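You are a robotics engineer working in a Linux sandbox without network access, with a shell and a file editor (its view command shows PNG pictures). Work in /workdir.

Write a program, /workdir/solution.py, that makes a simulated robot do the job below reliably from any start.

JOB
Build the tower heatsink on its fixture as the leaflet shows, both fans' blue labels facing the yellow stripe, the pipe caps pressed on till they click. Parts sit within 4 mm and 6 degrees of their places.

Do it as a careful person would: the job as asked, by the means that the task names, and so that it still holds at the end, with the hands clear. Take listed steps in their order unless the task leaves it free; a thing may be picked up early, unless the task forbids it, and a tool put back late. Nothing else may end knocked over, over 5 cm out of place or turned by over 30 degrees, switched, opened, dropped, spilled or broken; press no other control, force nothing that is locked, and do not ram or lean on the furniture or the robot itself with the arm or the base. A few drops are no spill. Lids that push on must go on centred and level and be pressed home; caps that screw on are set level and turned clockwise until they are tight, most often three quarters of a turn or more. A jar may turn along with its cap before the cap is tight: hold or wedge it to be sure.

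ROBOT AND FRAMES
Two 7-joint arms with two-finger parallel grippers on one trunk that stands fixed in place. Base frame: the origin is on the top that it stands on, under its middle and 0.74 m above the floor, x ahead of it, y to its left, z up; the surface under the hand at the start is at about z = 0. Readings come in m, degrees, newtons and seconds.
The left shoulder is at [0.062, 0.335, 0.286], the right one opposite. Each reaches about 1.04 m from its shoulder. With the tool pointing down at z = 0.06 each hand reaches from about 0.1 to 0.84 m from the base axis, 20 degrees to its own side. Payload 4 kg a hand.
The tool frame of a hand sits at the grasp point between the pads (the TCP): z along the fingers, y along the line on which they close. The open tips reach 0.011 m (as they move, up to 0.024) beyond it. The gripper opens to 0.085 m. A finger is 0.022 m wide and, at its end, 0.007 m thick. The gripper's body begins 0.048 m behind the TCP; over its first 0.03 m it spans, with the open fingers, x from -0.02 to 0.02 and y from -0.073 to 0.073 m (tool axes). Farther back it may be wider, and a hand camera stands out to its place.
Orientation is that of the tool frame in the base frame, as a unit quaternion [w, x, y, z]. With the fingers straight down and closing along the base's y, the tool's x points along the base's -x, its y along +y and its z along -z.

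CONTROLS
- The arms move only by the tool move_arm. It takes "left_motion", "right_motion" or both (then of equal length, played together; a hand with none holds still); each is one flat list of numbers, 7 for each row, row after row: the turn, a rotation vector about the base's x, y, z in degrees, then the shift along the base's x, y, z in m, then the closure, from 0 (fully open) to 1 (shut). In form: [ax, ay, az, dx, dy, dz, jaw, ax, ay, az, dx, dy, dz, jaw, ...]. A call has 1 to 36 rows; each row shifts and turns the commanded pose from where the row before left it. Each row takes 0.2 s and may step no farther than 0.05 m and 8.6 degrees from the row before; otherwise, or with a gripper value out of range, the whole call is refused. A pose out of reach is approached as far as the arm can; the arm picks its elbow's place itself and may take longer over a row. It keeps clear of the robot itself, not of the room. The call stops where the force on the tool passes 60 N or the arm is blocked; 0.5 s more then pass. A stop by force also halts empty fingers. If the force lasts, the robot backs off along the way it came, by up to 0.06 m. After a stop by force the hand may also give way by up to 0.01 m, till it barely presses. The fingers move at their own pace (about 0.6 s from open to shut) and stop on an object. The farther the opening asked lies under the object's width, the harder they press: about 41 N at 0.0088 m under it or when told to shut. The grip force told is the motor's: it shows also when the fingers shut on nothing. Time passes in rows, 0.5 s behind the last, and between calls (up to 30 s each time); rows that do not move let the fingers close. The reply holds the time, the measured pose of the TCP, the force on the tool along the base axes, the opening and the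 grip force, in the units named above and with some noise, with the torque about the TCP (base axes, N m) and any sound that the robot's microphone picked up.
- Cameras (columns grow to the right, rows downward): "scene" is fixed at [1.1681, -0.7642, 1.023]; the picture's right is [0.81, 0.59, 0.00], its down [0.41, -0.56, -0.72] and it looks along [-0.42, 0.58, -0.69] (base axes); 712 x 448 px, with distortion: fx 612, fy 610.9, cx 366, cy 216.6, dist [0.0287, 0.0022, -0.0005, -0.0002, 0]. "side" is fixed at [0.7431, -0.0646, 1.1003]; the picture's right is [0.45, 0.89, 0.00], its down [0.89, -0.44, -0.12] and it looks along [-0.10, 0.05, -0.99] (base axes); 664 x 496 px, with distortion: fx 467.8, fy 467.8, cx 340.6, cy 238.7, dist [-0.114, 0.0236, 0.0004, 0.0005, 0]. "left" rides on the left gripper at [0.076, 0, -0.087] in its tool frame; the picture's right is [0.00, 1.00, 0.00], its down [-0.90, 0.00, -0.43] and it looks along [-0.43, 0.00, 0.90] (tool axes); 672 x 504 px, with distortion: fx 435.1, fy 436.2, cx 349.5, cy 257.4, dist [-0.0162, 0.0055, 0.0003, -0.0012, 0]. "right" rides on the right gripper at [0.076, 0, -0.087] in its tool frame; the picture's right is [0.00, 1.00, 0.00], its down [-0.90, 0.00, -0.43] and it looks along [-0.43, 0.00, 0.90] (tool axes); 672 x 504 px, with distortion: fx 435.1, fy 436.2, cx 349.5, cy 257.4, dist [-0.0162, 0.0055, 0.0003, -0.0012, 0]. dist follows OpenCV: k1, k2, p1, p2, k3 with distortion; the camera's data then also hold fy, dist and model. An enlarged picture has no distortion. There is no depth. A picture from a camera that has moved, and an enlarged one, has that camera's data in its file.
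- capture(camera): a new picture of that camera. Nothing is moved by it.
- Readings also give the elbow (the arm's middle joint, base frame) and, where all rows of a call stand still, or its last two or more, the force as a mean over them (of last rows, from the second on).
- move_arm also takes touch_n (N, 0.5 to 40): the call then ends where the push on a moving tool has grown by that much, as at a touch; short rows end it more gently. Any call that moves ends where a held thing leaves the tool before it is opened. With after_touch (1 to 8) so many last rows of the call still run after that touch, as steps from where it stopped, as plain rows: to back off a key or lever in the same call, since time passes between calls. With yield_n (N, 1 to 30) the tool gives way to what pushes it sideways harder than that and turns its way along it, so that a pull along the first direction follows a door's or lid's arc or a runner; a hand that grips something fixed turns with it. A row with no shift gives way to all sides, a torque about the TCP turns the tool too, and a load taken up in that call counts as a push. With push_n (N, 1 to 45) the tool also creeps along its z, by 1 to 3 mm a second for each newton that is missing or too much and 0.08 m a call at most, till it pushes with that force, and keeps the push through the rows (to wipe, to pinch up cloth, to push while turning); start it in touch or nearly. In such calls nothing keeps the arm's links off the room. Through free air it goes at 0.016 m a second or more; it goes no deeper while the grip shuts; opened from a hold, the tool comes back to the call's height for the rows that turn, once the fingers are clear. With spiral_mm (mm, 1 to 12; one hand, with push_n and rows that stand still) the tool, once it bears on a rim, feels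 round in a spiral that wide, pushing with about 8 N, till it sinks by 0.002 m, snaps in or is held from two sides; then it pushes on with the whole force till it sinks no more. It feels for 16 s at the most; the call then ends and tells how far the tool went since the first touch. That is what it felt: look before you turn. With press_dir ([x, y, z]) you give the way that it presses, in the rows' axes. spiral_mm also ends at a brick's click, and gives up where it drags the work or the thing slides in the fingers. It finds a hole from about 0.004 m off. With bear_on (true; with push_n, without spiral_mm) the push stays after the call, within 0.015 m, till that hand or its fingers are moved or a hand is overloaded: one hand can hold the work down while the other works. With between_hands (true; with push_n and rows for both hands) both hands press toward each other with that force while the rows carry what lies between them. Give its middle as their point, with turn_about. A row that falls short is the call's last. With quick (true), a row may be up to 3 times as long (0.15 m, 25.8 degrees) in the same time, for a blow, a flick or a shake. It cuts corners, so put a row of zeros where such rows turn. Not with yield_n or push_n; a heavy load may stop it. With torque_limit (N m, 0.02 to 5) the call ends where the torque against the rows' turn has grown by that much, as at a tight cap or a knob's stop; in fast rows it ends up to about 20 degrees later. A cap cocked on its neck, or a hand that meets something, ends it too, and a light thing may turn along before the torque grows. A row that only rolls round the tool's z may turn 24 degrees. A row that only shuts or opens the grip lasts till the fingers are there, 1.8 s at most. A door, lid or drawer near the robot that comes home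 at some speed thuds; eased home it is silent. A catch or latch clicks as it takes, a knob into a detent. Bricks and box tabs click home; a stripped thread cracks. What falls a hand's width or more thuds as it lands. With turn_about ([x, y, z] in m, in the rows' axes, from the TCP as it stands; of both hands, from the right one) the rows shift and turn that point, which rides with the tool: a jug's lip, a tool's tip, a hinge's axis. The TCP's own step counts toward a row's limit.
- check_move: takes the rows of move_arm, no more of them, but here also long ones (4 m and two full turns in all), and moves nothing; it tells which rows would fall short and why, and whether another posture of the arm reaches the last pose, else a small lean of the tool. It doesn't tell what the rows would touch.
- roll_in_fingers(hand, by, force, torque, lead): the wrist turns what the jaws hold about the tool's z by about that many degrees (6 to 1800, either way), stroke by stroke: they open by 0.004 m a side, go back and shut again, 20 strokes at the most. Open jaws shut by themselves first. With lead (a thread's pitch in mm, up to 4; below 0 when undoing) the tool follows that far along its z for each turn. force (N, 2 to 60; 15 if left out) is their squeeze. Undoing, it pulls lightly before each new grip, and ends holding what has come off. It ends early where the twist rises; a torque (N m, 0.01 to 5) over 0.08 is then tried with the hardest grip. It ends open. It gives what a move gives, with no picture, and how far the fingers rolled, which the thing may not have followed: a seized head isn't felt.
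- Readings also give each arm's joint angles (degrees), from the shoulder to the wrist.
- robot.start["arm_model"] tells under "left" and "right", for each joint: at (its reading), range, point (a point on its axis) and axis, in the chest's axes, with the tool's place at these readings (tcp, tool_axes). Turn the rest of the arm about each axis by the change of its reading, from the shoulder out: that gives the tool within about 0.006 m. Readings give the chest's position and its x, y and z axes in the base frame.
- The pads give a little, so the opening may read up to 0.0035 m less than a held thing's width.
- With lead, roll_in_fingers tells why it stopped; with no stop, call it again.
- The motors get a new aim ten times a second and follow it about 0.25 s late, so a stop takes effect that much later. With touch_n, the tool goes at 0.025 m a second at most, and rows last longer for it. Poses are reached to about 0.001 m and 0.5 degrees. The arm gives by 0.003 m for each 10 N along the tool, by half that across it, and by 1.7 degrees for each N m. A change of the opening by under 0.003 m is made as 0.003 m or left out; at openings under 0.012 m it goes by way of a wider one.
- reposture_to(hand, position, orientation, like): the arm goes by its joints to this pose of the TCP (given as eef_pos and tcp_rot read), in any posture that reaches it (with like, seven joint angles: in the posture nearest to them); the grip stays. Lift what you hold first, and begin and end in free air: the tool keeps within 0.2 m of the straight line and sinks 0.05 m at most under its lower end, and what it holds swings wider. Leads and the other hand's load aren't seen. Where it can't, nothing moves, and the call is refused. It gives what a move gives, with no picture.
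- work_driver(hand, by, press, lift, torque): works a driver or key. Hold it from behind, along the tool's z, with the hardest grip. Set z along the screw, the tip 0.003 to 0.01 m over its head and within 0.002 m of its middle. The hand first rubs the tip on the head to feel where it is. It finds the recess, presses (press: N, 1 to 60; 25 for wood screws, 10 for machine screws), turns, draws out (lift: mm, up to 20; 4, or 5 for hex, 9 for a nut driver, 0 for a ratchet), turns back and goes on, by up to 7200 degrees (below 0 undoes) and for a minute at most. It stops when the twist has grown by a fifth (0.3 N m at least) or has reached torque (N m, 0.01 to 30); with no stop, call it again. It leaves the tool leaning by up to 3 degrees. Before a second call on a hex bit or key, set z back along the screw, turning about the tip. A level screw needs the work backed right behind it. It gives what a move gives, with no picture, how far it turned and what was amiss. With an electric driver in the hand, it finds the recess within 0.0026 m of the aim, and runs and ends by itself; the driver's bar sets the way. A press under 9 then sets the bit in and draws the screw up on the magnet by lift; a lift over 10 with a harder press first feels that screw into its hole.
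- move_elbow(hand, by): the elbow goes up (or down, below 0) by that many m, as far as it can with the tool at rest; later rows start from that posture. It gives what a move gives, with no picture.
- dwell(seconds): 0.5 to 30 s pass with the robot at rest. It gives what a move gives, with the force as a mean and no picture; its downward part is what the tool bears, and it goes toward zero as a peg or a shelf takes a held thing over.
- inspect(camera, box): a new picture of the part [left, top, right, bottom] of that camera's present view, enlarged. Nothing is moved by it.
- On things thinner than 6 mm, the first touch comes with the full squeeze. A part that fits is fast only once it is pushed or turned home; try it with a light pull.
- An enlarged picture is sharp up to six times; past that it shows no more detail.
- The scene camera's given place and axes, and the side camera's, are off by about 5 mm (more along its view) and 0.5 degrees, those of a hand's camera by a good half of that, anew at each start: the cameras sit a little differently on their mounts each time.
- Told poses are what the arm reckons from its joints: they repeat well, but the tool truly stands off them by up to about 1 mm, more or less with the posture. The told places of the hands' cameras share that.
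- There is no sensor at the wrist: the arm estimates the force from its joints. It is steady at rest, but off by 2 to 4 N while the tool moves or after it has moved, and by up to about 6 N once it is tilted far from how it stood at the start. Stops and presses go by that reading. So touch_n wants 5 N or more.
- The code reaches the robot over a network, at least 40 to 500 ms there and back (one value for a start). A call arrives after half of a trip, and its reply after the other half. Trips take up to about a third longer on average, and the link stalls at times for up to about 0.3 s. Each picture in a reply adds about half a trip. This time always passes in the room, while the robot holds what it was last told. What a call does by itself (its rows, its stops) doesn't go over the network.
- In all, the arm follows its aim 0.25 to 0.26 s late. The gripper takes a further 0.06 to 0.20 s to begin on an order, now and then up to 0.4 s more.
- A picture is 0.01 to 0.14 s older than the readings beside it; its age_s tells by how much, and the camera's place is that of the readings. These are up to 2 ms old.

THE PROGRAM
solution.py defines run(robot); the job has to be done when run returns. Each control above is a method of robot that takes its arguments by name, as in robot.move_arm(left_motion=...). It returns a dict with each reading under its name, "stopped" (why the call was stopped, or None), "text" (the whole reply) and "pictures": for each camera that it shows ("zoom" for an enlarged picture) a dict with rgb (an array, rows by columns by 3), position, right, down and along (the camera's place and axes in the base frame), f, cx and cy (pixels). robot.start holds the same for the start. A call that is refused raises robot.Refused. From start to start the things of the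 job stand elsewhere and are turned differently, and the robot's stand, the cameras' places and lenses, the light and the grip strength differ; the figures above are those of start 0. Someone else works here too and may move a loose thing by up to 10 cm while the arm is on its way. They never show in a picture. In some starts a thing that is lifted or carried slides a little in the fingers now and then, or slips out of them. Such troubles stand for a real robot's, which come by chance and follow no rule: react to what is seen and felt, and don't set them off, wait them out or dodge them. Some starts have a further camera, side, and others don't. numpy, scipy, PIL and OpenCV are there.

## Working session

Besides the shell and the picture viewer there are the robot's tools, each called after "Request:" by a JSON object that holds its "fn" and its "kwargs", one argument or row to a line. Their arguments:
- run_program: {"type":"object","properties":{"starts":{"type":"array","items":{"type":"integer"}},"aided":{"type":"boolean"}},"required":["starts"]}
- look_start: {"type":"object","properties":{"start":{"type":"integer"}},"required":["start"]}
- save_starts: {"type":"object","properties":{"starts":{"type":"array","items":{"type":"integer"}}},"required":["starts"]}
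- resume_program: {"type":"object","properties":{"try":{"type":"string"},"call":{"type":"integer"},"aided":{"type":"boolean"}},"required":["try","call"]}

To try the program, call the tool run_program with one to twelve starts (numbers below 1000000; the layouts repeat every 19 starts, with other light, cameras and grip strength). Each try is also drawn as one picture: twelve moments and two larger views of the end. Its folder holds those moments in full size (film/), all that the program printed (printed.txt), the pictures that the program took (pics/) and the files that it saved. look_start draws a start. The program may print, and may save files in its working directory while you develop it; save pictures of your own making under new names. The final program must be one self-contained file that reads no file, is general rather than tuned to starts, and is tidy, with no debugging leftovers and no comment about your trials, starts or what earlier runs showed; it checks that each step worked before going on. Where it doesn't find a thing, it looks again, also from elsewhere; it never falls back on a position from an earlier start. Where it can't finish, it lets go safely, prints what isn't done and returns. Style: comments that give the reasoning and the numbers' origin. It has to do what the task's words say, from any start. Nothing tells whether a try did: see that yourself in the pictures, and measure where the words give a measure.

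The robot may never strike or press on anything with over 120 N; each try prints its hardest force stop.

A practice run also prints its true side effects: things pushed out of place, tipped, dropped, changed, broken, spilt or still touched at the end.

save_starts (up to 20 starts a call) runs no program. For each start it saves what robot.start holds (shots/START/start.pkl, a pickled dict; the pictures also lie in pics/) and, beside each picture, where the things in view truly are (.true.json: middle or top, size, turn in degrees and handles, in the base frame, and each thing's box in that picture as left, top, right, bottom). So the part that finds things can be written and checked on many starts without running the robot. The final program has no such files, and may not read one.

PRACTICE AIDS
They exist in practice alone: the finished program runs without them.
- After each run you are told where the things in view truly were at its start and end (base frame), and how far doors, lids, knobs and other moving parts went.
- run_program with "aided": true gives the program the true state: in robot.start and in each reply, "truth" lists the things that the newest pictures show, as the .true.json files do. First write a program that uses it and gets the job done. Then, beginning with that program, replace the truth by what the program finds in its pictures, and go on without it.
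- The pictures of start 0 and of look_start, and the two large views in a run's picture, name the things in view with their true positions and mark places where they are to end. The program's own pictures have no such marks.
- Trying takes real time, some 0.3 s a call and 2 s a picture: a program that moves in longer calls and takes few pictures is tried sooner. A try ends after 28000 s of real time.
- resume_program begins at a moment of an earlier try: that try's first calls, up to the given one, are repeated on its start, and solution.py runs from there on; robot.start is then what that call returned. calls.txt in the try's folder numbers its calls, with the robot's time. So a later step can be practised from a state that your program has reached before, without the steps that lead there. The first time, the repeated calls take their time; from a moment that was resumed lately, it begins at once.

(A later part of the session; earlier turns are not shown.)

```bash
cd /workdir && wc -l dev/*.py && cat dev/p1_geometry.py dev/p2_vision.py
```

```text
   65 dev/core0.py
   30 dev/debug.py
   99 dev/gather1.py
  101 dev/p1_geometry.py
  294 dev/p2_vision.py
   62 dev/p3_fixture.py
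  200 dev/p4_parts.py
  167 dev/p5_hand.py
  387 dev/p6_job.py
 1405 total
from collections import defaultdict

import numpy as np
from scipy import fft, ndimage, optimize
from scipy.spatial.transform import Rotation

MM = 0.001
X, Y, Z = np.eye(3)

# ------------------------------------------------------------------ poses
# A pose is a 4 x 4 matrix.  Angles are in degrees and lengths in m, unless marked as mm.

DOWN = np.diag([-1.0, 1.0, -1.0])       # the tool's axes with the fingers straight down


def turn(vector):
    return Rotation.from_rotvec(vector, degrees=True).as_matrix()


def turn_vector(matrix):
    return Rotation.from_matrix(matrix).as_rotvec(degrees=True)


def unit(v):
    return v / np.maximum(np.linalg.norm(v, axis=-1, keepdims=True), 1e-12)


def pose(position=(0, 0, 0), rotation=np.eye(3)):
    T = np.eye(4)
    T[:3, :3], T[:3, 3] = rotation, position
    return T


def flat_pose(position, yaw):
    return pose(position, turn(Z * yaw))


def inverse(T):
    return pose(-T[:3, :3].T @ T[:3, 3], T[:3, :3].T)


def apply(T, points):
    return np.asarray(points, float) @ T[:3, :3].T + T[:3, 3]


def shifted(T, shift):
    return pose(T[:3, 3] + shift, T[:3, :3])


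def yaw_of(T):
    return np.degrees(np.arctan2(T[1, 0], T[0, 0]))


def tilt_of(T):
    return np.degrees(np.arccos(np.clip(T[2, 2], -1, 1)))


def wrap(angle, period=360.0):
    return (angle + period / 2) % period - period / 2


def attitude(yaw, lean=0.0):
    """Fingers down.  The camera is on the side -x at yaw 0, -y at 90, +x at 180 and +y at 270.
    A lean tips the fingers toward the camera's side; at 25 degrees the camera looks straight down."""
    return turn(Z * yaw) @ DOWN @ turn(Y * lean)


def to_angles(R, middle):
    """A tool attitude as (swing about x, swing about y, yaw).  The yaw is counted within half a turn
    of the middle of the wrist's range, so going straight between two triples never passes its stop."""
    axis = np.cross(-Z, R[:, 2])
    swing = unit(axis) * np.degrees(np.arctan2(np.linalg.norm(axis), -R[2, 2]))
    return np.array([swing[0], swing[1], middle + wrap(yaw_of(turn(-swing) @ R @ DOWN) - middle)])


def from_angles(angles):
    return turn([angles[0], angles[1], 0]) @ attitude(angles[2])


# ------------------------------------------------------------------ the gripper (from its data sheet)

OPEN = 0.085
CAMERA = pose([0.076, 0, -0.0875], turn(Y * -25.5) @ np.array([[0, -1, 0], [1, 0, 0], [0, 0, 1.0]]))


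def tip_reach(width):
    """How far the fingertips stand beyond the TCP.  They swing on links 57 mm long, which gives
    the stated 11 mm when open and 24 mm when shut."""
    across = 0.0376 - (OPEN - width) / 2
    return min(0.024, 0.011 + np.sqrt(0.05715 ** 2 - across ** 2) - 0.043)


def finger_boxes(width):
    """Boxes (low corner, high corner; tool frame) round the pads and the links behind them."""
    tip, half = tip_reach(width), width / 2
    boxes = []
    for low, high in (([-0.0118, half - 0.001, tip - 0.039], [0.0118, half + 0.015, tip + 0.001]),
                      ([-0.016, half, tip - 0.06], [0.016, half + 0.035, tip - 0.037]),
                      ([-0.021, 0, -0.1], [0.021, 0.073, -0.048])):
        boxes += [(low, high), ([low[0], -high[1], low[2]], [high[0], -low[1], high[2]])]
    return np.array(boxes)


# ------------------------------------------------------------------ pictures

class View:
    """A picture of a hand's camera, taken with the TCP at `tcp`.  `mount` corrects where the camera
    sits on the hand; `width` is the gripper's opening, which tells what the fingers hide."""

    def __init__(self, picture, tcp, mount, width):
        # The camera's axes come with one more decimal than the tool's quaternion.
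        axes = np.stack([picture["right"], picture["down"], picture["along"]], 1)
        self.tool = pose(tcp, Rotation.from_matrix(axes).as_matrix() @ CAMERA[:3, :3].T)
        self.pose = self.tool @ CAMERA @ mount
        self.width = width
        self.rgb = np.asarray(picture["rgb"], np.float32)
        self.grey = np.median(self.rgb)
        self.size = np.array(self.rgb.shape[1::-1])
        self.focal = np.array([picture["f"], picture.get("fy", picture["f"])])
        self.centre = np.array([picture["cx"], picture["cy"]])
        self.dist = picture.get("dist")

    @property
    def eye(self):
        return self.pose[:3, 3]

    def _distort(self, q):
        if self.dist is None:
            return q
        k1, k2, p1, p2, k3 = self.dist
        x, y = q[..., 0], q[..., 1]
        r2 = np.minimum(x * x + y * y, 4.0)
        gain = 1 + r2 * (k1 + r2 * (k2 + r2 * k3))
        return np.stack([x * gain + 2 * p1 * x * y + p2 * (r2 + 2 * x * x),
                         y * gain + p1 * (r2 + 2 * y * y) + 2 * p2 * x * y], -1)

    def project(self, points):
        local = (points - self.eye) @ self.pose[:3, :3]
        return self._distort(local[..., :2] / np.maximum(local[..., 2:], 1e-3)) * self.focal + self.centre

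    def rays(self, pixels):
        seen = (np.asarray(pixels, float) - self.centre) / self.focal
        q = seen
        for _ in range(5):
            q = q + seen - self._distort(q)
        return unit(np.concatenate([q, np.ones_like(q[..., :1])], -1) @ self.pose[:3, :3].T)

    def at_height(self, pixels, z):
        rays = self.rays(pixels)
        return self.eye + rays * ((z - self.eye[2]) / rays[..., 2:])

    def pixel_size(self, points):
        return np.maximum((points - self.eye) @ self.pose[:3, 2], 1e-3) / self.focal[0]

    def sees(self, points):
        """Which points lie in the picture and not behind this hand's fingers."""
        pixels = self.project(points)
        free = np.all((pixels > 2) & (pixels < self.size - 3), -1)
        to_tool = inverse(self.tool)
        eye = apply(to_tool, self.eye)
        way = apply(to_tool, points) - eye + 1e-9
        for low, high in finger_boxes(self.width):
            a, b = (low - eye) / way, (high - eye) / way
            enter, leave = np.minimum(a, b).max(-1), np.maximum(a, b).min(-1)
            free &= ~((enter < leave) & (enter < 0.995))
        return free

    def colour(self, pixels):
        where = [pixels[..., 1], pixels[..., 0]]
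        return np.stack([ndimage.map_coordinates(self.rgb[..., c], where, order=1, mode="nearest")
                         for c in range(3)], -1)

    def plan(self, z, step):
        """The picture as a map of the level plane at height z: points, colours, what is in sight."""
        corners = self.at_height(self.size * np.array([[0, 0], [0, 1], [1, 0], [1, 1]]), z)[:, :2]
        low = np.maximum(corners.min(0), self.eye[:2] - 0.45)
        high = np.minimum(corners.max(0), self.eye[:2] + 0.45)
        xs, ys = np.meshgrid(*[np.arange(a, b, step) for a, b in zip(low, high)], indexing="ij")
        points = np.stack([xs, ys, np.full_like(xs, z)], -1)
        return points, self.colour(self.project(points)), self.sees(points)


def edge_field(image, blur):
    """Edges as complex numbers: the angle is twice that of the gradient (counted from the first
    image axis), so light-dark and dark-light are alike; the size runs up to 1 for any clear edge,
    so that black parts count as much as shiny ones."""
    a = ndimage.gaussian_filter(image, (blur, blur, 0), order=(1, 0, 0)) * blur
    b = ndimage.gaussian_filter(image, (blur, blur, 0), order=(0, 1, 0)) * blur
    power = (a * a + b * b).sum(-1)
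    floor = max(4 * np.median(power), 0.02 * np.percentile(power, 90), 2.0)
    field = ((a + 1j * b) ** 2).sum(-1) / (power + floor)
    return field * np.sqrt((power + 1e-6) / (ndimage.maximum_filter(power, 2 * int(1.5 * blur) + 1) + 1e-6))


def image_normals(view, points, tangents):
    pixels = view.project(points)
    along = unit(view.project(points + 1e-4 * tangents) - pixels)
    return pixels, along[..., ::-1] * [1, -1]


def scan(view, outline, z, yaws, least, step=1.25 * MM):
    """Level poses at height z, best first, at which the outline lies on edges of the picture."""
    points, image, seen = view.plan(z, step)
    field = edge_field(image, 1.0) * ndimage.binary_erosion(seen, iterations=2)
    model, tangents, _ = outline(np.array([0, 0, 1.0]))
    model, tangents = (v[np.abs(model[:, 2]) < 1.5 * MM] for v in (model, tangents))
    size = [fft.next_fast_len(n + int(0.12 / step)) for n in seen.shape]
    spectrum = fft.fft2(field.astype(np.complex64), size)
    best, best_yaw = np.full(seen.shape, -1.0), np.zeros(seen.shape)
    for yaw in yaws:
        R = turn(Z * yaw)
        cells, t = np.round((model @ R.T)[:, :2] / step).astype(int), tangents @ R.T
        stamp = np.zeros(size, np.complex64)
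        np.add.at(stamp, tuple(cells.T), -(t[:, 0] + 1j * t[:, 1]) ** 2 / len(t))
        score = fft.ifft2(spectrum * np.conj(fft.fft2(stamp))).real[:seen.shape[0], :seen.shape[1]]
        best_yaw[score > best] = yaw
        best = np.maximum(best, score)
    peaks = np.argwhere((best == ndimage.maximum_filter(best, 11)) & (best > least))
    peaks = sorted(map(tuple, peaks), key=lambda cell: -best[cell])
    return [flat_pose(points[cell], best_yaw[cell]) for cell in peaks]


def best_of(views, outline, poses, blur=0.7 * MM):
    """Of many poses near each other, the one whose outline lies best on edges of the pictures.
    Each line counts alike, as it is the short ones that fix a long part lengthwise."""
    middle = len(poses) // 2
    scores = 1e-6 * (np.arange(len(poses)) == middle)
    for view in views:
        model, tangents, line = outline(apply(inverse(poses[middle]), view.eye))
        placed = apply(poses[middle], model)
        keep = np.flatnonzero(view.sees(placed))
        if len(keep) < 8:
            continue
        keep = keep[::1 + len(keep) // 160]
        model, tangents, line = model[keep], tangents[keep], line[keep]
        weight = 1 / np.maximum(np.bincount(line)[line], 5)
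        field = edge_field(view.rgb, max(1.0, blur / np.median(view.pixel_size(placed))))
        for first in range(0, len(poses), 2000):
            chunk = poses[first:first + 2000]
            turned = chunk[:, :3, :3].transpose(0, 2, 1)
            pixels, normals = image_normals(view, model @ turned + chunk[:, None, :3, 3], tangents @ turned)
            cells = np.clip(np.round(pixels).astype(int), 0, view.size - 1)
            wanted = (normals[..., 1] - 1j * normals[..., 0]) ** 2
            scores[first:first + 2000] += (field[cells[..., 1], cells[..., 0]] * wanted).real @ weight
    return poses[np.argmax(scores)]


def variations(T, frame, **spans):
    """Poses round T.  spans: x, y, z (mm) and rx, ry, rz (degrees) as (half range, step), meant in
    the axes and about the origin of `frame`."""
    axes = [np.arange(-spans[k][0], spans[k][0] + 1e-6, spans[k][1]) if k in spans else [0.0]
            for k in ("x", "y", "z", "rx", "ry", "rz")]
    grid = np.stack(np.meshgrid(*axes, indexing="ij"), -1).reshape(-1, 6)
    moves = np.tile(np.eye(4), (len(grid), 1, 1))
    moves[:, :3, :3], moves[:, :3, 3] = turn(grid[:, 3:]), grid[:, :3] * MM
    return frame @ moves @ inverse(frame) @ T


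def nearest_edges(view, points, tangents, reach):
    """Looks across each model edge, up to `reach` to both sides, for the edge in the picture.
    Gives where it is (pixels), the direction across it, and whether there is a clear one."""
    pixels, normals = image_normals(view, points, tangents)
    span = np.maximum(reach / view.pixel_size(points), 2.0)[:, None]
    offsets = np.arange(-np.ceil(span.max()) - 3, np.ceil(span.max()) + 3.1, 0.5)
    line = pixels[:, None] + offsets[:, None] * normals[:, None]
    sideways = (normals[:, ::-1] * [1, -1])[:, None]
    profile = sum(view.colour(line + k * sideways) for k in (-1, 0, 1)) / 3
    # Blur acts on the light, not on its gamma-coded value; left coded, bright faces seem too large.
    light = (profile / 255) ** 2.2
    profile = 255 / 2.2 * light / (light.mean((1, 2), keepdims=True) + 1e-4) ** (1.2 / 2.2)
    slope = np.linalg.norm(ndimage.gaussian_filter1d(profile, 1.6, axis=1, order=1), axis=-1) * 2
    peak = (slope >= np.roll(slope, 1, 1)) & (slope >= np.roll(slope, -1, 1)) & (np.abs(offsets) <= span)
    merit = peak * np.sqrt(slope) * (1 - 0.6 * (offsets / span) ** 2)
    at, rows = np.clip(merit.argmax(1), 1, len(offsets) - 2), np.arange(len(points))
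    before, top, after = slope[rows, at - 1], slope[rows, at], slope[rows, at + 1]
    fine = np.clip(0.5 * (after - before) / np.maximum(2 * top - before - after, 1e-6), -1, 1)
    clear = (merit.max(1) > 0) & (top > 3.0)        # grain alone gives slopes of 1 to 2 grey levels a pixel
    return pixels + (offsets[at] + 0.5 * fine)[:, None] * normals, normals, clear


class Fit:
    """An outline drawn onto the edges of one or more pictures.

    slack: how far the pose may stray from the guess (standard deviations: x, y, z in mm, then turns
    about them in degrees), in the axes of `frame`; 0 holds that freedom fixed.
    Results: pose; support, the share of the outline in sight that lies on edges, each line or ring
    counting alike; weakest, the same for the second worst line alone (a part of another length, or
    one that is mistaken by a hole, misses at two lines at least)."""

    def __init__(self, views, outline, guess, slack, frame=None, reaches=(2.0, 1.0, 0.5)):
        self.views, self.outline, self.pose = views, outline, guess
        self.support = self.weakest = 0.0
        frame = pose(guess[:3, 3]) if frame is None else frame
        for reach in reaches:
            if not self._match(reach * MM):
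                return
            self._solve(guess, frame, np.asarray(slack, float), reach)
        if self._match(reaches[-1] * MM):
            hit = self.clear & (np.abs(self._errors(self.pose)) < self.limit)
            shares = sorted(hit[self.line == n].mean() for n in set(self.line) if np.sum(self.line == n) > 3)
            if len(shares) >= 2 * len(views):
                self.support, self.weakest = np.mean(shares), shares[2 * len(views) - 1]

    def _match(self, reach):
        self.matches, marks = [], []
        for number, view in enumerate(self.views):
            model, tangents, line = self.outline(apply(inverse(self.pose), view.eye))
            seen = view.sees(apply(self.pose, model))
            if seen.sum() < 8:
                return False
            points = apply(self.pose, model[seen])
            pixels, normals, clear = nearest_edges(view, points, tangents[seen] @ self.pose[:3, :3].T, reach)
            self.matches.append((view, model[seen], pixels, normals))
            marks.append((line[seen] + 100 * number, clear, np.maximum(0.3, 0.9 * view.pixel_size(points) / MM)))
        self.line, self.clear, self.limit = map(np.concatenate, zip(*marks))
        return True

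    def _errors(self, T):
        """How far each point lies from its edge, in mm at the part's distance."""
        errors = []
        for view, model, pixels, normals in self.matches:
            points = apply(T, model)
            errors.append(((view.project(points) - pixels) * normals).sum(-1) * view.pixel_size(points) / MM)
        return np.concatenate(errors)

    def _solve(self, guess, frame, slack, reach):
        def placed(v):
            return frame @ pose(v[:3] * MM, turn(v[3:])) @ inverse(frame) @ guess

        so_far = inverse(frame) @ self.pose @ inverse(guess) @ frame
        v = np.concatenate([so_far[:3, 3] / MM, turn_vector(so_far[:3, :3])])
        free = np.flatnonzero(slack)
        noise = 0.5         # mm a point: far more than its scatter, since neighbours share their errors
        for _ in range(5):
            e = self._errors(placed(v))
            J = np.stack([(self._errors(placed(v + 0.01 * np.eye(6)[k])) - e) / 0.01 for k in free], 1)
            weight = self.clear / (1 + (e / (0.25 * reach)) ** 2) ** 2 / noise ** 2
            v[free] -= np.linalg.solve(J.T @ (J * weight[:, None]) + np.diag(slack[free] ** -2),
                                       J.T @ (weight * e) + v[free] / slack[free] ** 2)
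        self.pose = placed(v)


# ------------------------------------------------------------------ outlines
# An outline gives, for an eye in the part's frame, points on its visible edges, their tangents and
# the number of the line that each belongs to.  The helpers' arguments are in mm.

def segment(a, b, spacing=2.5):
    a, b = np.array(a, float), np.array(b, float)
    shares = np.linspace(0, 1, max(2, int(np.linalg.norm(b - a) / spacing) + 1))[:, None]
    return (a + shares * (b - a)) * MM, np.tile(unit(b - a), (len(shares), 1))


def ring(centre, radius, count=24):
    angle = np.arange(count) * 2 * np.pi / count
    outward = np.stack([np.cos(angle), np.sin(angle), 0 * angle], 1)
    return (np.array(centre) + radius * outward) * MM, np.cross(Z, outward)


def sides(half_x, half_y, z=0.0, corner=1.5):
    """The four straight sides of a level rectangle, without its corners."""
    x, y = half_x - corner, half_y - corner
    return ([segment([s * half_x, -y, z], [s * half_x, y, z]) for s in (-1, 1)]
            + [segment([-x, s * half_y, z], [x, s * half_y, z]) for s in (-1, 1)])


def joined(pieces):
    points, tangents = zip(*pieces)
    return np.concatenate(points), np.concatenate(tangents), np.repeat(range(len(points)), [len(p) for p in points])


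def fixed_outline(pieces):
    edges = joined(pieces)
    return lambda eye: edges


def flanks(eye, low, high, spacing=2.5):
    """The two lines along which the eye grazes a cylinder or cone on the z axis; low and high are
    its ends as (z, radius)."""
    eye = eye / MM
    away, bearing = np.hypot(eye[0], eye[1]), np.arctan2(eye[1], eye[0])
    at_eye = low[1] + (high[1] - low[1]) * (eye[2] - low[0]) / (high[0] - low[0])
    if abs(at_eye) >= away:
        return []
    lines = []
    for angle in bearing + np.array([-1, 1]) * np.arccos(at_eye / away):
        outward = np.array([np.cos(angle), np.sin(angle), 0])
        lines.append(segment(low[1] * outward + low[0] * Z, high[1] * outward + high[0] * Z, spacing))
    return lines


def arc(eye, z, radius, toward, count=24):
    """The half of a rim that is turned toward the eye (toward = 1) or away from it (-1)."""
    points, tangents = ring([0, 0, z], radius, count)
    keep = toward * (unit(points[:, :2]) @ unit(eye[:2] + 1e-9)) > 0.2
    return points[keep], tangents[keep]
```

```bash
cd /workdir && cat dev/p3_fixture.py dev/p4_parts.py
```

```text
# ------------------------------------------------------------------ the fixture

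FIXTURE_TOP = 0.018
FIXTURE = fixed_outline(sides(69.3, 79.3) + [segment([57.3, -75, 0], [57.3, 75, 0])] * 2)
STRIPE = segment([63, -70, 0], [63, 70, 0], 10)[0]
SOCKETS = np.array([[x * 25.3, y * 31.5, 6.0] for x in (-1, 1) for y in (-1, 1)]) * MM


def find_fixture(view):
    """The fixture's pose to a few mm: the middle of its top, x toward the yellow stripe."""
    for guess in scan(view, FIXTURE, FIXTURE_TOP, np.arange(0, 180, 2), 0.2)[:5]:
        for T in (guess, guess @ flat_pose([0, 0, 0], 180)):
            r, g, b = np.median(view.colour(view.project(apply(T, STRIPE))), 0)
            if b < 0.7 * min(r, g) and r > 0.8 * g:
                return Fit([view], FIXTURE, T, [5, 5, 0, 0, 0, 3], reaches=(4.0, 2.0)).pose
    return None


def find_sockets(view, guess):
    """The dark hex sockets of the four locator screws, as pixels; None unless all four are clear."""
    radius = 0.85 * MM / view.pixel_size(guess[:3, 3])
    grey = view.rgb.mean(-1)
    darkness = ndimage.gaussian_filter(ndimage.grey_closing(grey, size=int(3 * radius) | 1) - grey, radius / 2)
    poses = variations(guess, guess, x=(9, 0.5), y=(9, 0.5), z=(6, 3), rz=(2, 0.5))
    points = SOCKETS @ poses[:, :3, :3].transpose(0, 2, 1) + poses[:, None, :3, 3]
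    pixels = view.project(points)
    found = ndimage.map_coordinates(darkness, [pixels[..., 1], pixels[..., 0]], order=1)
    best = np.argmax(np.log(found + 1).sum(1))
    if found[best].min() < 8 or not view.sees(points[best]).all():
        return None
    centres = []
    for centre in pixels[best]:
        for _ in range(4):
            near = np.round(centre) + np.mgrid[-12:13, -12:13].reshape(2, -1).T
            level, away = view.colour(near).mean(-1), np.linalg.norm(near - centre, axis=1) / radius
            dark, light = level[away < 1.7].min(), np.median(level[(away > 1.7) & (away < 2.3)])
            weight = np.maximum(0.3 * dark + 0.7 * light - level, 0) * (away < 1.7) + 1e-9
            centre = weight @ near / weight.sum()
        centres.append(centre)
    return np.array(centres)


def calibrate(sightings, guess):
    """Where the camera truly sits on the hand, from the sockets as seen in several postures.
    Gives that correction, the fixture's pose as this arm reckons it, and the misfit in mm."""
    def unknowns(v):
        return pose(v[:3] * MM, turn(v[3:6])), guess @ flat_pose(v[6:9] * MM, v[9])

    def misfit(v):
        mount, fixture = unknowns(v)
        points, errors = apply(fixture, SOCKETS), []
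        for view, pixels in sightings:
            view.pose = view.tool @ CAMERA @ mount
            errors.append((view.project(points) - pixels) * view.pixel_size(points)[:, None] / MM)
        return np.ravel(errors)

    # Sockets are seen to 0.15 mm; the mount is good to 3 mm and 0.4 degrees, the height to 1 mm.
    spread = np.array([3, 3, 3, 0.4, 0.4, 0.4, 20, 20, 1, 5])
    v = optimize.least_squares(lambda v: np.concatenate([misfit(v) / 0.15, v / spread]), np.zeros(10), loss="soft_l1", f_scale=2).x
    return (*unknowns(v), np.sqrt(np.mean(misfit(v) ** 2)))


# ------------------------------------------------------------------ the parts
# A part's frame has its origin in the middle of its top, y along its row of holes and z up; a
# fan's x points out of its label.  The sizes (mm) were measured on the parts.

HOLES = (33, 11, -11, -33)
MAT = 0.006             # the top of the two mats that the parts are laid out on
RAILS = 0.014           # the top of the two rails that hold the thin bracket off its mat


def holes(radius=4.4):
    return [ring([0, y, 0], radius) for y in HOLES]


def pipe_tip(eye):
    return [ring([0, 0, 0], 1.05, 16)] + (flanks(eye, (-7, 4), (-0.5, 1.5), 0.8) or [arc(eye, -7, 4, -1, 32)])


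def standing_pipe(eye):
    """Its foot is left out, being sunk in the rack or the base."""
    return joined(pipe_tip(eye) + flanks(eye, (-90, 4), (-8, 4), 5))


def whole_pipe(eye):
    return joined(pipe_tip(eye) + flanks(eye, (-149, 4), (-8, 4), 5) + [arc(eye, -151, 3.9, 1, 40)])


CAP_TOP = list(zip(*(np.split(v, 4) for v in ring([0, 0, 0], 6.55, 40))))        # its side mirrors the ground


def whole_cap(eye):
    return joined(CAP_TOP + [arc(eye, -21, 7.7, 1, 32)])


def on_face(side, y, z, radius, count):
    """A circle on one of a fan's two faces."""
    points, tangents = (v[:, [2, 0, 1]] for v in ring([y, z, side * 12.5], radius, count))
    return points, tangents


FAN_TOP = ([segment([s * 12.5, -33, 0], [s * 12.5, 33, 0]) for s in (-1, 1)]
           + [segment([-11, s * 39.8, -4.3], [11, s * 39.8, -4.3], 1.5) for s in (-1, 1)])


def fan_outline(eye):
    if abs(eye[0]) < 0.03:
        return joined(FAN_TOP)
    side = np.sign(eye[0])
    return joined(FAN_TOP + [segment([side * 12.5, s * 40, -8], [side * 12.5, s * 40, -68]) for s in (-1, 1)]
                  + [on_face(side, 0, -40, 15, 32)] + [on_face(side, s * 34.6, -5.4, 2.2, 8) for s in (-1, 1)])


def is_blue(colour):
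    r, g, b = np.moveaxis(colour, -1, 0)
    return (b > 1.6 * r) & (b > 1.25 * g)


def shows_label(view, fan):
    """Whether the face on the fan's +x side is the one with the label.  That is blue all over,
    while the hub on the other face has only a blue ring."""
    spots = np.concatenate([on_face(1, 0, -40, radius, 12)[0] for radius in (2, 4, 6, 8, 10)])
    return is_blue(view.colour(view.project(apply(fan, spots)))).mean() > 0.8


def copper(colours):
    """0 to 1: how much redder than blue a colour is.  All else on the bench is grey, green or blue."""
    r, g, b = np.moveaxis(colours, -1, 0)
    return np.clip(4 * np.minimum(r - b, 2 * (r - 0.8 * g)) / (r + b + 20), 0, 1)


class Grip:
    """A way to hold a part.  width: the part between the pads; spare: further opening to get round
    it; depth: fingertips below its top; offset: fingertips from its middle toward the hand's own
    end (all mm); lean: of the hand toward that end (degrees)."""

    def __init__(self, width, spare, depth, offset=0, lean=0):
        self.width, self.opening, self.depth, self.offset = (v * MM for v in (width, width + spare, depth, offset))
        self.lean = lean

    def tool(self, yaw):
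        """The tool's pose in the part's frame."""
        R = attitude(yaw, self.lean)
        tips = turn(Z * yaw) @ X * self.offset - Z * self.depth
        return pose(tips - R[:, 2] * tip_reach(self.width), R)


class Kind:
    """A sort of part.
    rim, bores: its edges; the pipes hide the bores once it is built in;
    outline, in_hand: outlines to use instead while it stands loose and while it is held;
    half: half its size in x and y; height: from its foot to its top (mm);
    seat: its top above the fixture's top once it is built in (the lowest one of its sort; mm);
    sure: the least support and weakest line at which a fit counts as this part;
    shade: a test of its top's colour against the picture's middle grey."""

    def __init__(self, name, half, height, seat, grips, sure, rim=(), bores=(), outline=None, in_hand=None, shade=None):
        self.name, self.grips, self.sure, self.shade = name, grips, sure, shade
        self.outline = outline or fixed_outline([*rim, *bores])
        self.held_outline = in_hand or self.outline
        self.built_outline = fixed_outline(rim) if rim else outline
        self.half, self.height, self.seat = np.array(half) * MM, height * MM, seat * MM
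        self.round = half[0] < 10

    def looks_right(self, view, T):
        spots = np.array([[x, y, 0] for x in (-0.6, 0.6) for y in (-0.55, 0, 0.55)]) * [*self.half, 0]
        spots[:, 0] = np.clip(spots[:, 0], -0.01, 0.01)
        top = np.median(view.colour(view.project(apply(T, spots))), 0)
        if self is CAP:         # a light disc with darker ground round it
            around = view.colour(view.project(apply(T, ring([0, 0, 0], 10.5)[0]))).mean(1)
            return top.mean() > 1.08 * np.percentile(around, 60) and np.ptp(top) < 0.25 * top.max()
        return self.shade is None or self.shade(top, view.grey)

    def matches(self, fit):
        return fit.support >= self.sure[0] and fit.weakest >= self.sure[1]


# The pipes stand up to 128 mm above a part's seat, but the palm is only 71 mm behind the fingertips.
# So the low parts are held near one end with the hand leaning outward, which lets it take them all
# the way down.  The depths keep the pads' lower corners off what lies beneath.  Further grips are
# for when a neighbour is in a finger's way.
BASE = Kind("base block", (19, 42), 24, 24, [Grip(38, 16, 15), Grip(38, 8, 10, 22), Grip(38, 8, 10, -22)], (0.7, 0.3),
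            sides(19, 42), holes(4.1), shade=lambda top, grey: top[0] > 1.1 * top[2] or top.min() > 1.2 * grey)
PIPE = Kind("heat pipe", (4, 4), 152, 156, [Grip(8, 20, 36)], (0.6, 0.3), outline=standing_pipe, in_hand=whole_pipe)
BRACKET = Kind("spring bracket", (19, 64), 3, 27, [Grip(38, 14, 3, 44, 38)], (0.6, 0.2),
               sides(19, 64, corner=10) + [ring([0, y, 11], 4.7) for y in (-58, 58)], holes())
CRADLE = Kind("fan cradle", (52, 52), 27, 54, [Grip(44, 10, 2.5, 21, 35)], (0.62, 0.0),
              sides(22, 52)[:2] + sides(22, 52, corner=3)[2:]
              + [segment([s * 52, -44, 2], [s * 52, 44, 2], 4) for s in (-1, 1)], holes(),
              shade=lambda top, grey: top.mean() < 1.15 * grey and not is_blue(top))
FIN = Kind("fin pack", (22, 52), 14, 70, [Grip(44, 10, 7.5, 36, 22)], (0.7, 0.3), sides(22, 52), holes(4.3),
           shade=lambda top, grey: top.mean() > 0.95 * grey and not is_blue(top))
FAN = Kind("fan", (12.5, 40), 80, 124, [Grip(80, 5, 25)], (0.55, 0.0), FAN_TOP, outline=fan_outline,
           shade=lambda top, grey: top.mean() < 1.4 * grey and not is_blue(top))
COVER = Kind("top cover", (52, 52), 18, 138, [Grip(36, 16, 6)], (0.7, 0.3), sides(18, 50, corner=8), holes(),
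             shade=lambda top, grey: is_blue(top))
CAP = Kind("pipe cap", (8, 8), 21, 159, [Grip(15.6, 14, 14)], (0.6, 0.3), CAP_TOP, in_hand=whole_cap)


# ------------------------------------------------------------------ finding parts that stand as laid out

def pipe_candidates(view):
    """Places where a copper streak rises from the bench as a standing pipe would."""
    points, _, seen = view.plan(MAT, 2 * MM)
    redness = ndimage.gaussian_filter(copper(view.rgb), 1.5)
    score = np.zeros(seen.shape)
    heights = np.arange(0.036, 0.152, 0.008)
    for z in heights:
        pixels = view.project(points + z * Z)
        score += ndimage.map_coordinates(redness, [pixels[..., 1], pixels[..., 0]], order=1) / len(heights)
    peaks = np.argwhere((score == ndimage.maximum_filter(score, 15)) & (score > 0.5))
    return [pose(points[cell] + PIPE.height * Z) for cell in sorted(map(tuple, peaks), key=lambda c: -score[c])]


def fit_standing(kind, view, guess, span, outline=None):
    """Fits a part within `span` mm of the guess, keeping its height and slant."""
    outline, frame = outline or kind.outline, pose(guess[:3, 3])
    if kind.round:          # their edges are small and close together, so the search has to be fine
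        near = best_of([view], outline, variations(guess, frame, x=(span, 0.4), y=(span, 0.4)), 0.3 * MM)
        return Fit([view], outline, near, [3, 3, 0, 0, 0, 0], reaches=(0.7, 0.5))
    near = best_of([view], outline, variations(guess, frame, x=(span, 1), y=(span, 1), rz=(span / 2, 1)))
    return Fit([view], outline, near, [3, 3, 0, 0, 0, 3])


def find_standing(kind, view):
    """Likely poses of upright parts of this kind in a picture from high above, best first."""
    if kind is PIPE:
        guesses = pipe_candidates(view)
    else:
        z = kind.height + (RAILS if kind is BRACKET else MAT)
        guesses = scan(view, kind.outline, z, [0] if kind.round else np.arange(0, 180, 3), 0.25)
    guesses = [T for T in guesses[:60] if kind.looks_right(view, T)]
    fits = [fit_standing(kind, view, T, 4) for T in guesses[:12]]
    found = []
    for fit in sorted(fits, key=lambda fit: -fit.support - 0.3 * fit.weakest):
        apart = all(np.linalg.norm(fit.pose[:2, 3] - T[:2, 3]) > 1.8 * kind.half[0] for T in found)
        if apart and fit.support > 0.65 * kind.sure[0]:
            found.append(fit.pose)
            log("survey", kind.name, six(fit.pose), quality(fit))  # dev
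    return found


# ------------------------------------------------------------------ finding parts that have fallen

def fit_askew(kind, views, guess):
    """Fits a part that has come to rest near the guess at another height or on a slant.
    It takes pictures from two sides, for one alone tells little of either."""
    frame = pose(guess[:3, 3])
    if kind.round:
        near = best_of(views, kind.outline, variations(guess, frame, x=(12, 0.8), y=(12, 0.8), z=(24, 2)), 0.6 * MM)
        return Fit(views, kind.outline, near, [3, 3, 5, 0, 0, 0], reaches=(1.2, 0.7, 0.5))
    fits = []
    for roll, pitch in ((0, 0), (0, -16), (0, 16), (-10, 0), (10, 0)):
        start = guess @ pose(rotation=turn([roll, pitch, 0]))
        near = best_of(views, kind.outline, variations(start, frame, x=(12, 2), y=(12, 2), z=(21, 3)), 1.6 * MM)
        near = best_of(views, kind.outline, variations(near, near, rx=(6, 2), ry=(9, 3), rz=(4, 2), z=(3, 3)), 1.2 * MM)
        fits.append(Fit(views, kind.outline, near, [5, 5, 5, 8, 8, 5], reaches=(3.0, 2.0, 1.0, 0.5)))
        if fits[-1].support > 0.9:
            break
    return max(fits, key=lambda fit: fit.support)
```

```bash
cd /workdir && cat dev/p5_hand.py dev/debug.py build.py
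```

```text
# ------------------------------------------------------------------ moving a hand

CROSSING = 0.195        # the tallest things, the tower's pipes, end at 0.174 m; all crosses above this


class Trouble(Exception):
    """Something did not work; the text tells what."""


class Setback(Trouble):
    """A trouble after which the step can be begun again."""


class Load:
    """A part in the fingers.  held: its pose in the tool's frame; origin: where it was taken from;
    hang: how far it can reach below the TCP."""

    def __init__(self, kind, grip, held, origin):
        self.kind, self.grip, self.held, self.origin = kind, grip, held, origin
        self.hang = max(np.linalg.norm(apply(held, [0, 0, -kind.height])), 0.03)


class Hand:
    def __init__(self, robot, name):
        self.robot, self.name = robot, name
        self.side = 1 if name == "left" else -1
        self.inward = 180 - 90 * self.side          # the yaw with the camera toward the bench's middle
        self.middle = 180 - 25 * self.side          # the wrist's mid-range when reaching to the fixture
        self.mount = np.eye(4)
        self.opening = OPEN
        self.load = None
        self.clicks = 0
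        self.reply = robot.start
        self.aim = self.pose                        # where the rows sent so far should have put the tool

    def reading(self, name):
        return np.array(self.reply[f"{self.name}_{name}"], float)

    @property
    def pose(self):
        return pose(self.reading("eef_pos"), Rotation.from_quat(np.roll(self.reading("tcp_rot"), -1)).as_matrix())

    @property
    def width(self):
        return float(self.reading("gripper_width"))

    def offset(self, target):
        """Distance (m) and angle (degrees) from the measured pose to a target."""
        gap = inverse(self.pose) @ target
        return np.linalg.norm(gap[:3, 3]), np.linalg.norm(turn_vector(gap[:3, :3]))

    def _rows(self, start, end, step):
        first, last = to_angles(start[:3, :3], self.middle), to_angles(end[:3, :3], self.middle)
        shift, swing = end[:3, 3] - start[:3, 3], last - first
        count = max(np.linalg.norm(shift) / (step or 0.028), (np.linalg.norm(swing[:2]) + abs(swing[2])) / 5)
        shares = np.linspace(0, 1, max(1, int(np.ceil(count))) + 1)
        if step is None:        # eased at both ends; the fastest row is 1.5 times the mean one
            shares = shares ** 2 * (3 - 2 * shares)
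        turns = [from_angles(first + swing * share) for share in shares]
        return [[*turn_vector(turns[k + 1] @ turns[k].T), *shift * (shares[k + 1] - shares[k])]
                for k in range(len(shares) - 1)]

    def move(self, *targets, opening=None, step=None, rest=1, **options):
        """Goes straight through the targets, in even rows of `step` if that is given.
        Tells whether it got through without a stop."""
        if opening is not None:
            self.opening = min(opening, OPEN)
        distance, angle = self.offset(self.aim)
        if distance > 2 * MM or angle > 1:
            self.aim = self.pose
        rows = []
        for target in targets:
            rows += self._rows(self.aim, target, step)
            self.aim = target
        rows += [[0] * 6] * rest
        for first in range(0, len(rows), 36):
            motion = [float(v) for row in rows[first:first + 36] for v in (*row, 1 - self.opening / OPEN)]
            self.reply = self.robot.move_arm(**{f"{self.name}_motion": motion}, **options)
            log_move(self, options)  # dev
            sounds = self.reply["text"].partition("heard:")[2].partition("\n")[0]
            self.clicks += "snap" in sounds or "click" in sounds
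            if self.reply["stopped"]:
                self.aim = self.pose
                break
        if self.load and (self.width < self.load.grip.width - 4 * MM or "left the tool" in str(self.reply["stopped"])):
            name, self.load = self.load.kind.name, None
            raise Setback(f"the {name} slipped out of the fingers")
        return not self.reply["stopped"]

    def go(self, *targets, **options):
        """A move through free air, which has to arrive."""
        through = self.move(*targets, **options)
        if through and self.offset(targets[-1])[0] > 0.005:       # as after a press, which leaves the aim too low
            through = self.move(targets[-1], rest=3)
        if not through or self.offset(targets[-1])[0] > 0.01:
            raise Setback(f"the {self.name} arm was held up ({self.reply['stopped'] or 'out of reach'})")

    def nudge(self, shift, **options):
        """Adds a shift to whatever was asked last, also under load."""
        self.aim = self.pose
        return self.move(shifted(self.aim, shift), **options)

    def settle(self, target):
        """Goes to the target and makes up what a long move has left over.  The joints stick and slip
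        by about 0.6 mm, so nothing finer is asked for, and only part of the gap is sent at a time."""
        self.go(target, rest=2)
        for _ in range(3):
            gap = target[:3, 3] - self.pose[:3, 3]
            if np.abs(gap[:2]).max() < 0.7 * MM and abs(gap[2]) < 1.2 * MM:
                break
            self.aim = shifted(target, -0.6 * gap)
            self.go(target)

    def travel(self, target, wary=False, **options):
        """Up, across above everything, and down to the target; if wary, feeling its way down."""
        level = CROSSING + (self.load.hang if self.load else 0.03)
        here, over = self.pose, shifted(target, Z * max(0, level - target[2, 3]))
        way = [shifted(here, Z * max(0, level - here[2, 3])), over]
        self.go(*way, *[target] * (not wary), rest=2, **options)
        if wary and self.feel(target, 5 * MM, 10, rest=2):
            raise Setback(f"the {self.name} hand met something on its way down")

    def feel(self, target, step, force=7, rest=0, **options):
        """Goes to the target in rows of `step` until it feels a touch; tells whether it felt one."""
        return not self.move(target, step=step, rest=rest, touch_n=force, **options)

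    def lower(self, depth, step, force=7):
        return self.feel(shifted(self.aim, -Z * depth), step, force)

    def rise(self, height, **options):
        self.go(shifted(self.pose, Z * height), **options)

    def set_opening(self, opening):
        self.move(opening=opening, rest=4)

    def park(self):
        """Aside and out of the other arm's way, elbow up and wrist in the middle of its range."""
        self.rise(max(0.0, 0.35 - self.pose[2, 3]))
        self.reply = self.robot.reposture_to(
            hand=self.name, position=[0.45, 0.34 * self.side, 0.35], like=[0, 20, 0, 95, 0, 65, 0],
            orientation=[float(v) for v in np.roll(Rotation.from_matrix(attitude(180)).as_quat(), 1)])
        self.aim = self.pose

    def look(self, point=None, radius=0.0):
        """A picture of this hand's camera; with a point, enlarged to `radius` round it."""
        picture = None
        if point is not None:
            lens = self.robot.start["pictures"][self.name]
            local = apply(inverse(self.pose @ CAMERA @ self.mount), point)
            size = np.array(lens["rgb"].shape[1::-1])
            half = size / size[1] * radius * lens["f"] / local[2]
            if np.all(2 * half < size):
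                centre = np.clip(local[:2] / local[2] * lens["f"] + [lens["cx"], lens["cy"]], half, size - half)
                box = [int(v) for v in (*(centre - half), *(centre + half))]
                picture = self.robot.inspect(camera=self.name, box=box)["pictures"]["zoom"]
        if picture is None:
            picture = self.robot.capture(camera=self.name)["pictures"][self.name]
        log_picture(self, picture)  # dev
        return View(picture, self.pose[:3, 3], self.mount, self.width)

    def look_from(self, point, rotation, distance, radius=1.0, aside=0.0):
        """Travels to where the camera, in this attitude, looks at the point from that far."""
        camera = pose(rotation=rotation) @ CAMERA
        self.travel(pose(point + aside - camera[:3, 2] * distance - camera[:3, 3], rotation))
        return self.look(point, radius)


import pickle
from PIL import Image, ImageDraw
np.set_printoptions(suppress=True, precision=2, linewidth=200)
_N = [0]; _S = []
def six(T): return np.round(np.concatenate([T[:3, 3] * 1e3, turn_vector(T[:3, :3])]), 1)
def quality(f): return f"q {f.support:.2f}/{f.weakest:.2f}"
def log(*a):
    a = list(a)
    if a and isinstance(a[-1], Job):
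        j = a.pop(); _S.append(dict(time=a[-1], mounts={h.name: h.mount.tolist() for h in j.tower}, tower={h.name: T.tolist() for h, T in j.tower.items()}, active=j.active.name,
            vacated={k.name: [T.tolist() for T in v] for k, v in j.vacated.items()}))
        pickle.dump(_S, open("state.pkl", "wb"))
    if a and isinstance(a[-1], Fit):
        fit, kind, view = a.pop(), a.pop(), a.pop()
        I = Image.fromarray((255 * (view.rgb / 255) ** 0.8).astype(np.uint8)); D = ImageDraw.Draw(I)
        P = apply(fit.pose, fit.outline(apply(inverse(fit.pose), view.eye))[0])
        for (u, v), s in zip(view.project(P), view.sees(P)): D.rectangle([u - .5, v - .5, u + .5, v + .5], fill=(255, 0, 0) if s else (255, 255, 0))
        I.save(f"o{_N[0]:03d}_{a[0]}.jpg", quality=88); a.append(f"#{_N[0]}")
    with open("log.txt", "a") as f: print(*a, file=f)
def log_move(h, options):
    r = h.reply
    extra = [l[:260] for l in r["text"].split("\n") if not l.startswith(("left_", "right_", "time", "chest", "left joints", "right joints"))]
    with open("log.txt", "a") as f:
        print("      mv", h.name[0], r["time"], h.reading("eef_pos") * 1e3, "d", np.round((h.pose[:3, 3] - h.aim[:3, 3]) * 1e3, 1), "F", h.reading("force"), "w", round(h.width * 1e3, 1),
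              "q", np.round(h.reading("joint angles")).astype(int), options or "", extra or "", file=f)
def log_picture(h, p):
    _N[0] += 1
    pickle.dump(dict(p, tcp=h.pose[:3, 3], mount=h.mount, width=h.width), open(f"v{_N[0]:03d}.pkl", "wb"))
import glob,sys,re
src=''.join(open(f).read() for f in sorted(glob.glob('/workdir/dev/p[0-9]_*.py')))
if 'final' in sys.argv: src=''.join(l for l in src.splitlines(True) if not l.rstrip().endswith('# dev'))
else: src+=open('/workdir/dev/debug.py').read()+''.join(open(f).read() for f in sys.argv[1:])
compile(src,'solution.py','exec'); open('/workdir/solution.py','w').write(src); print(len(src.splitlines()),'lines')
```

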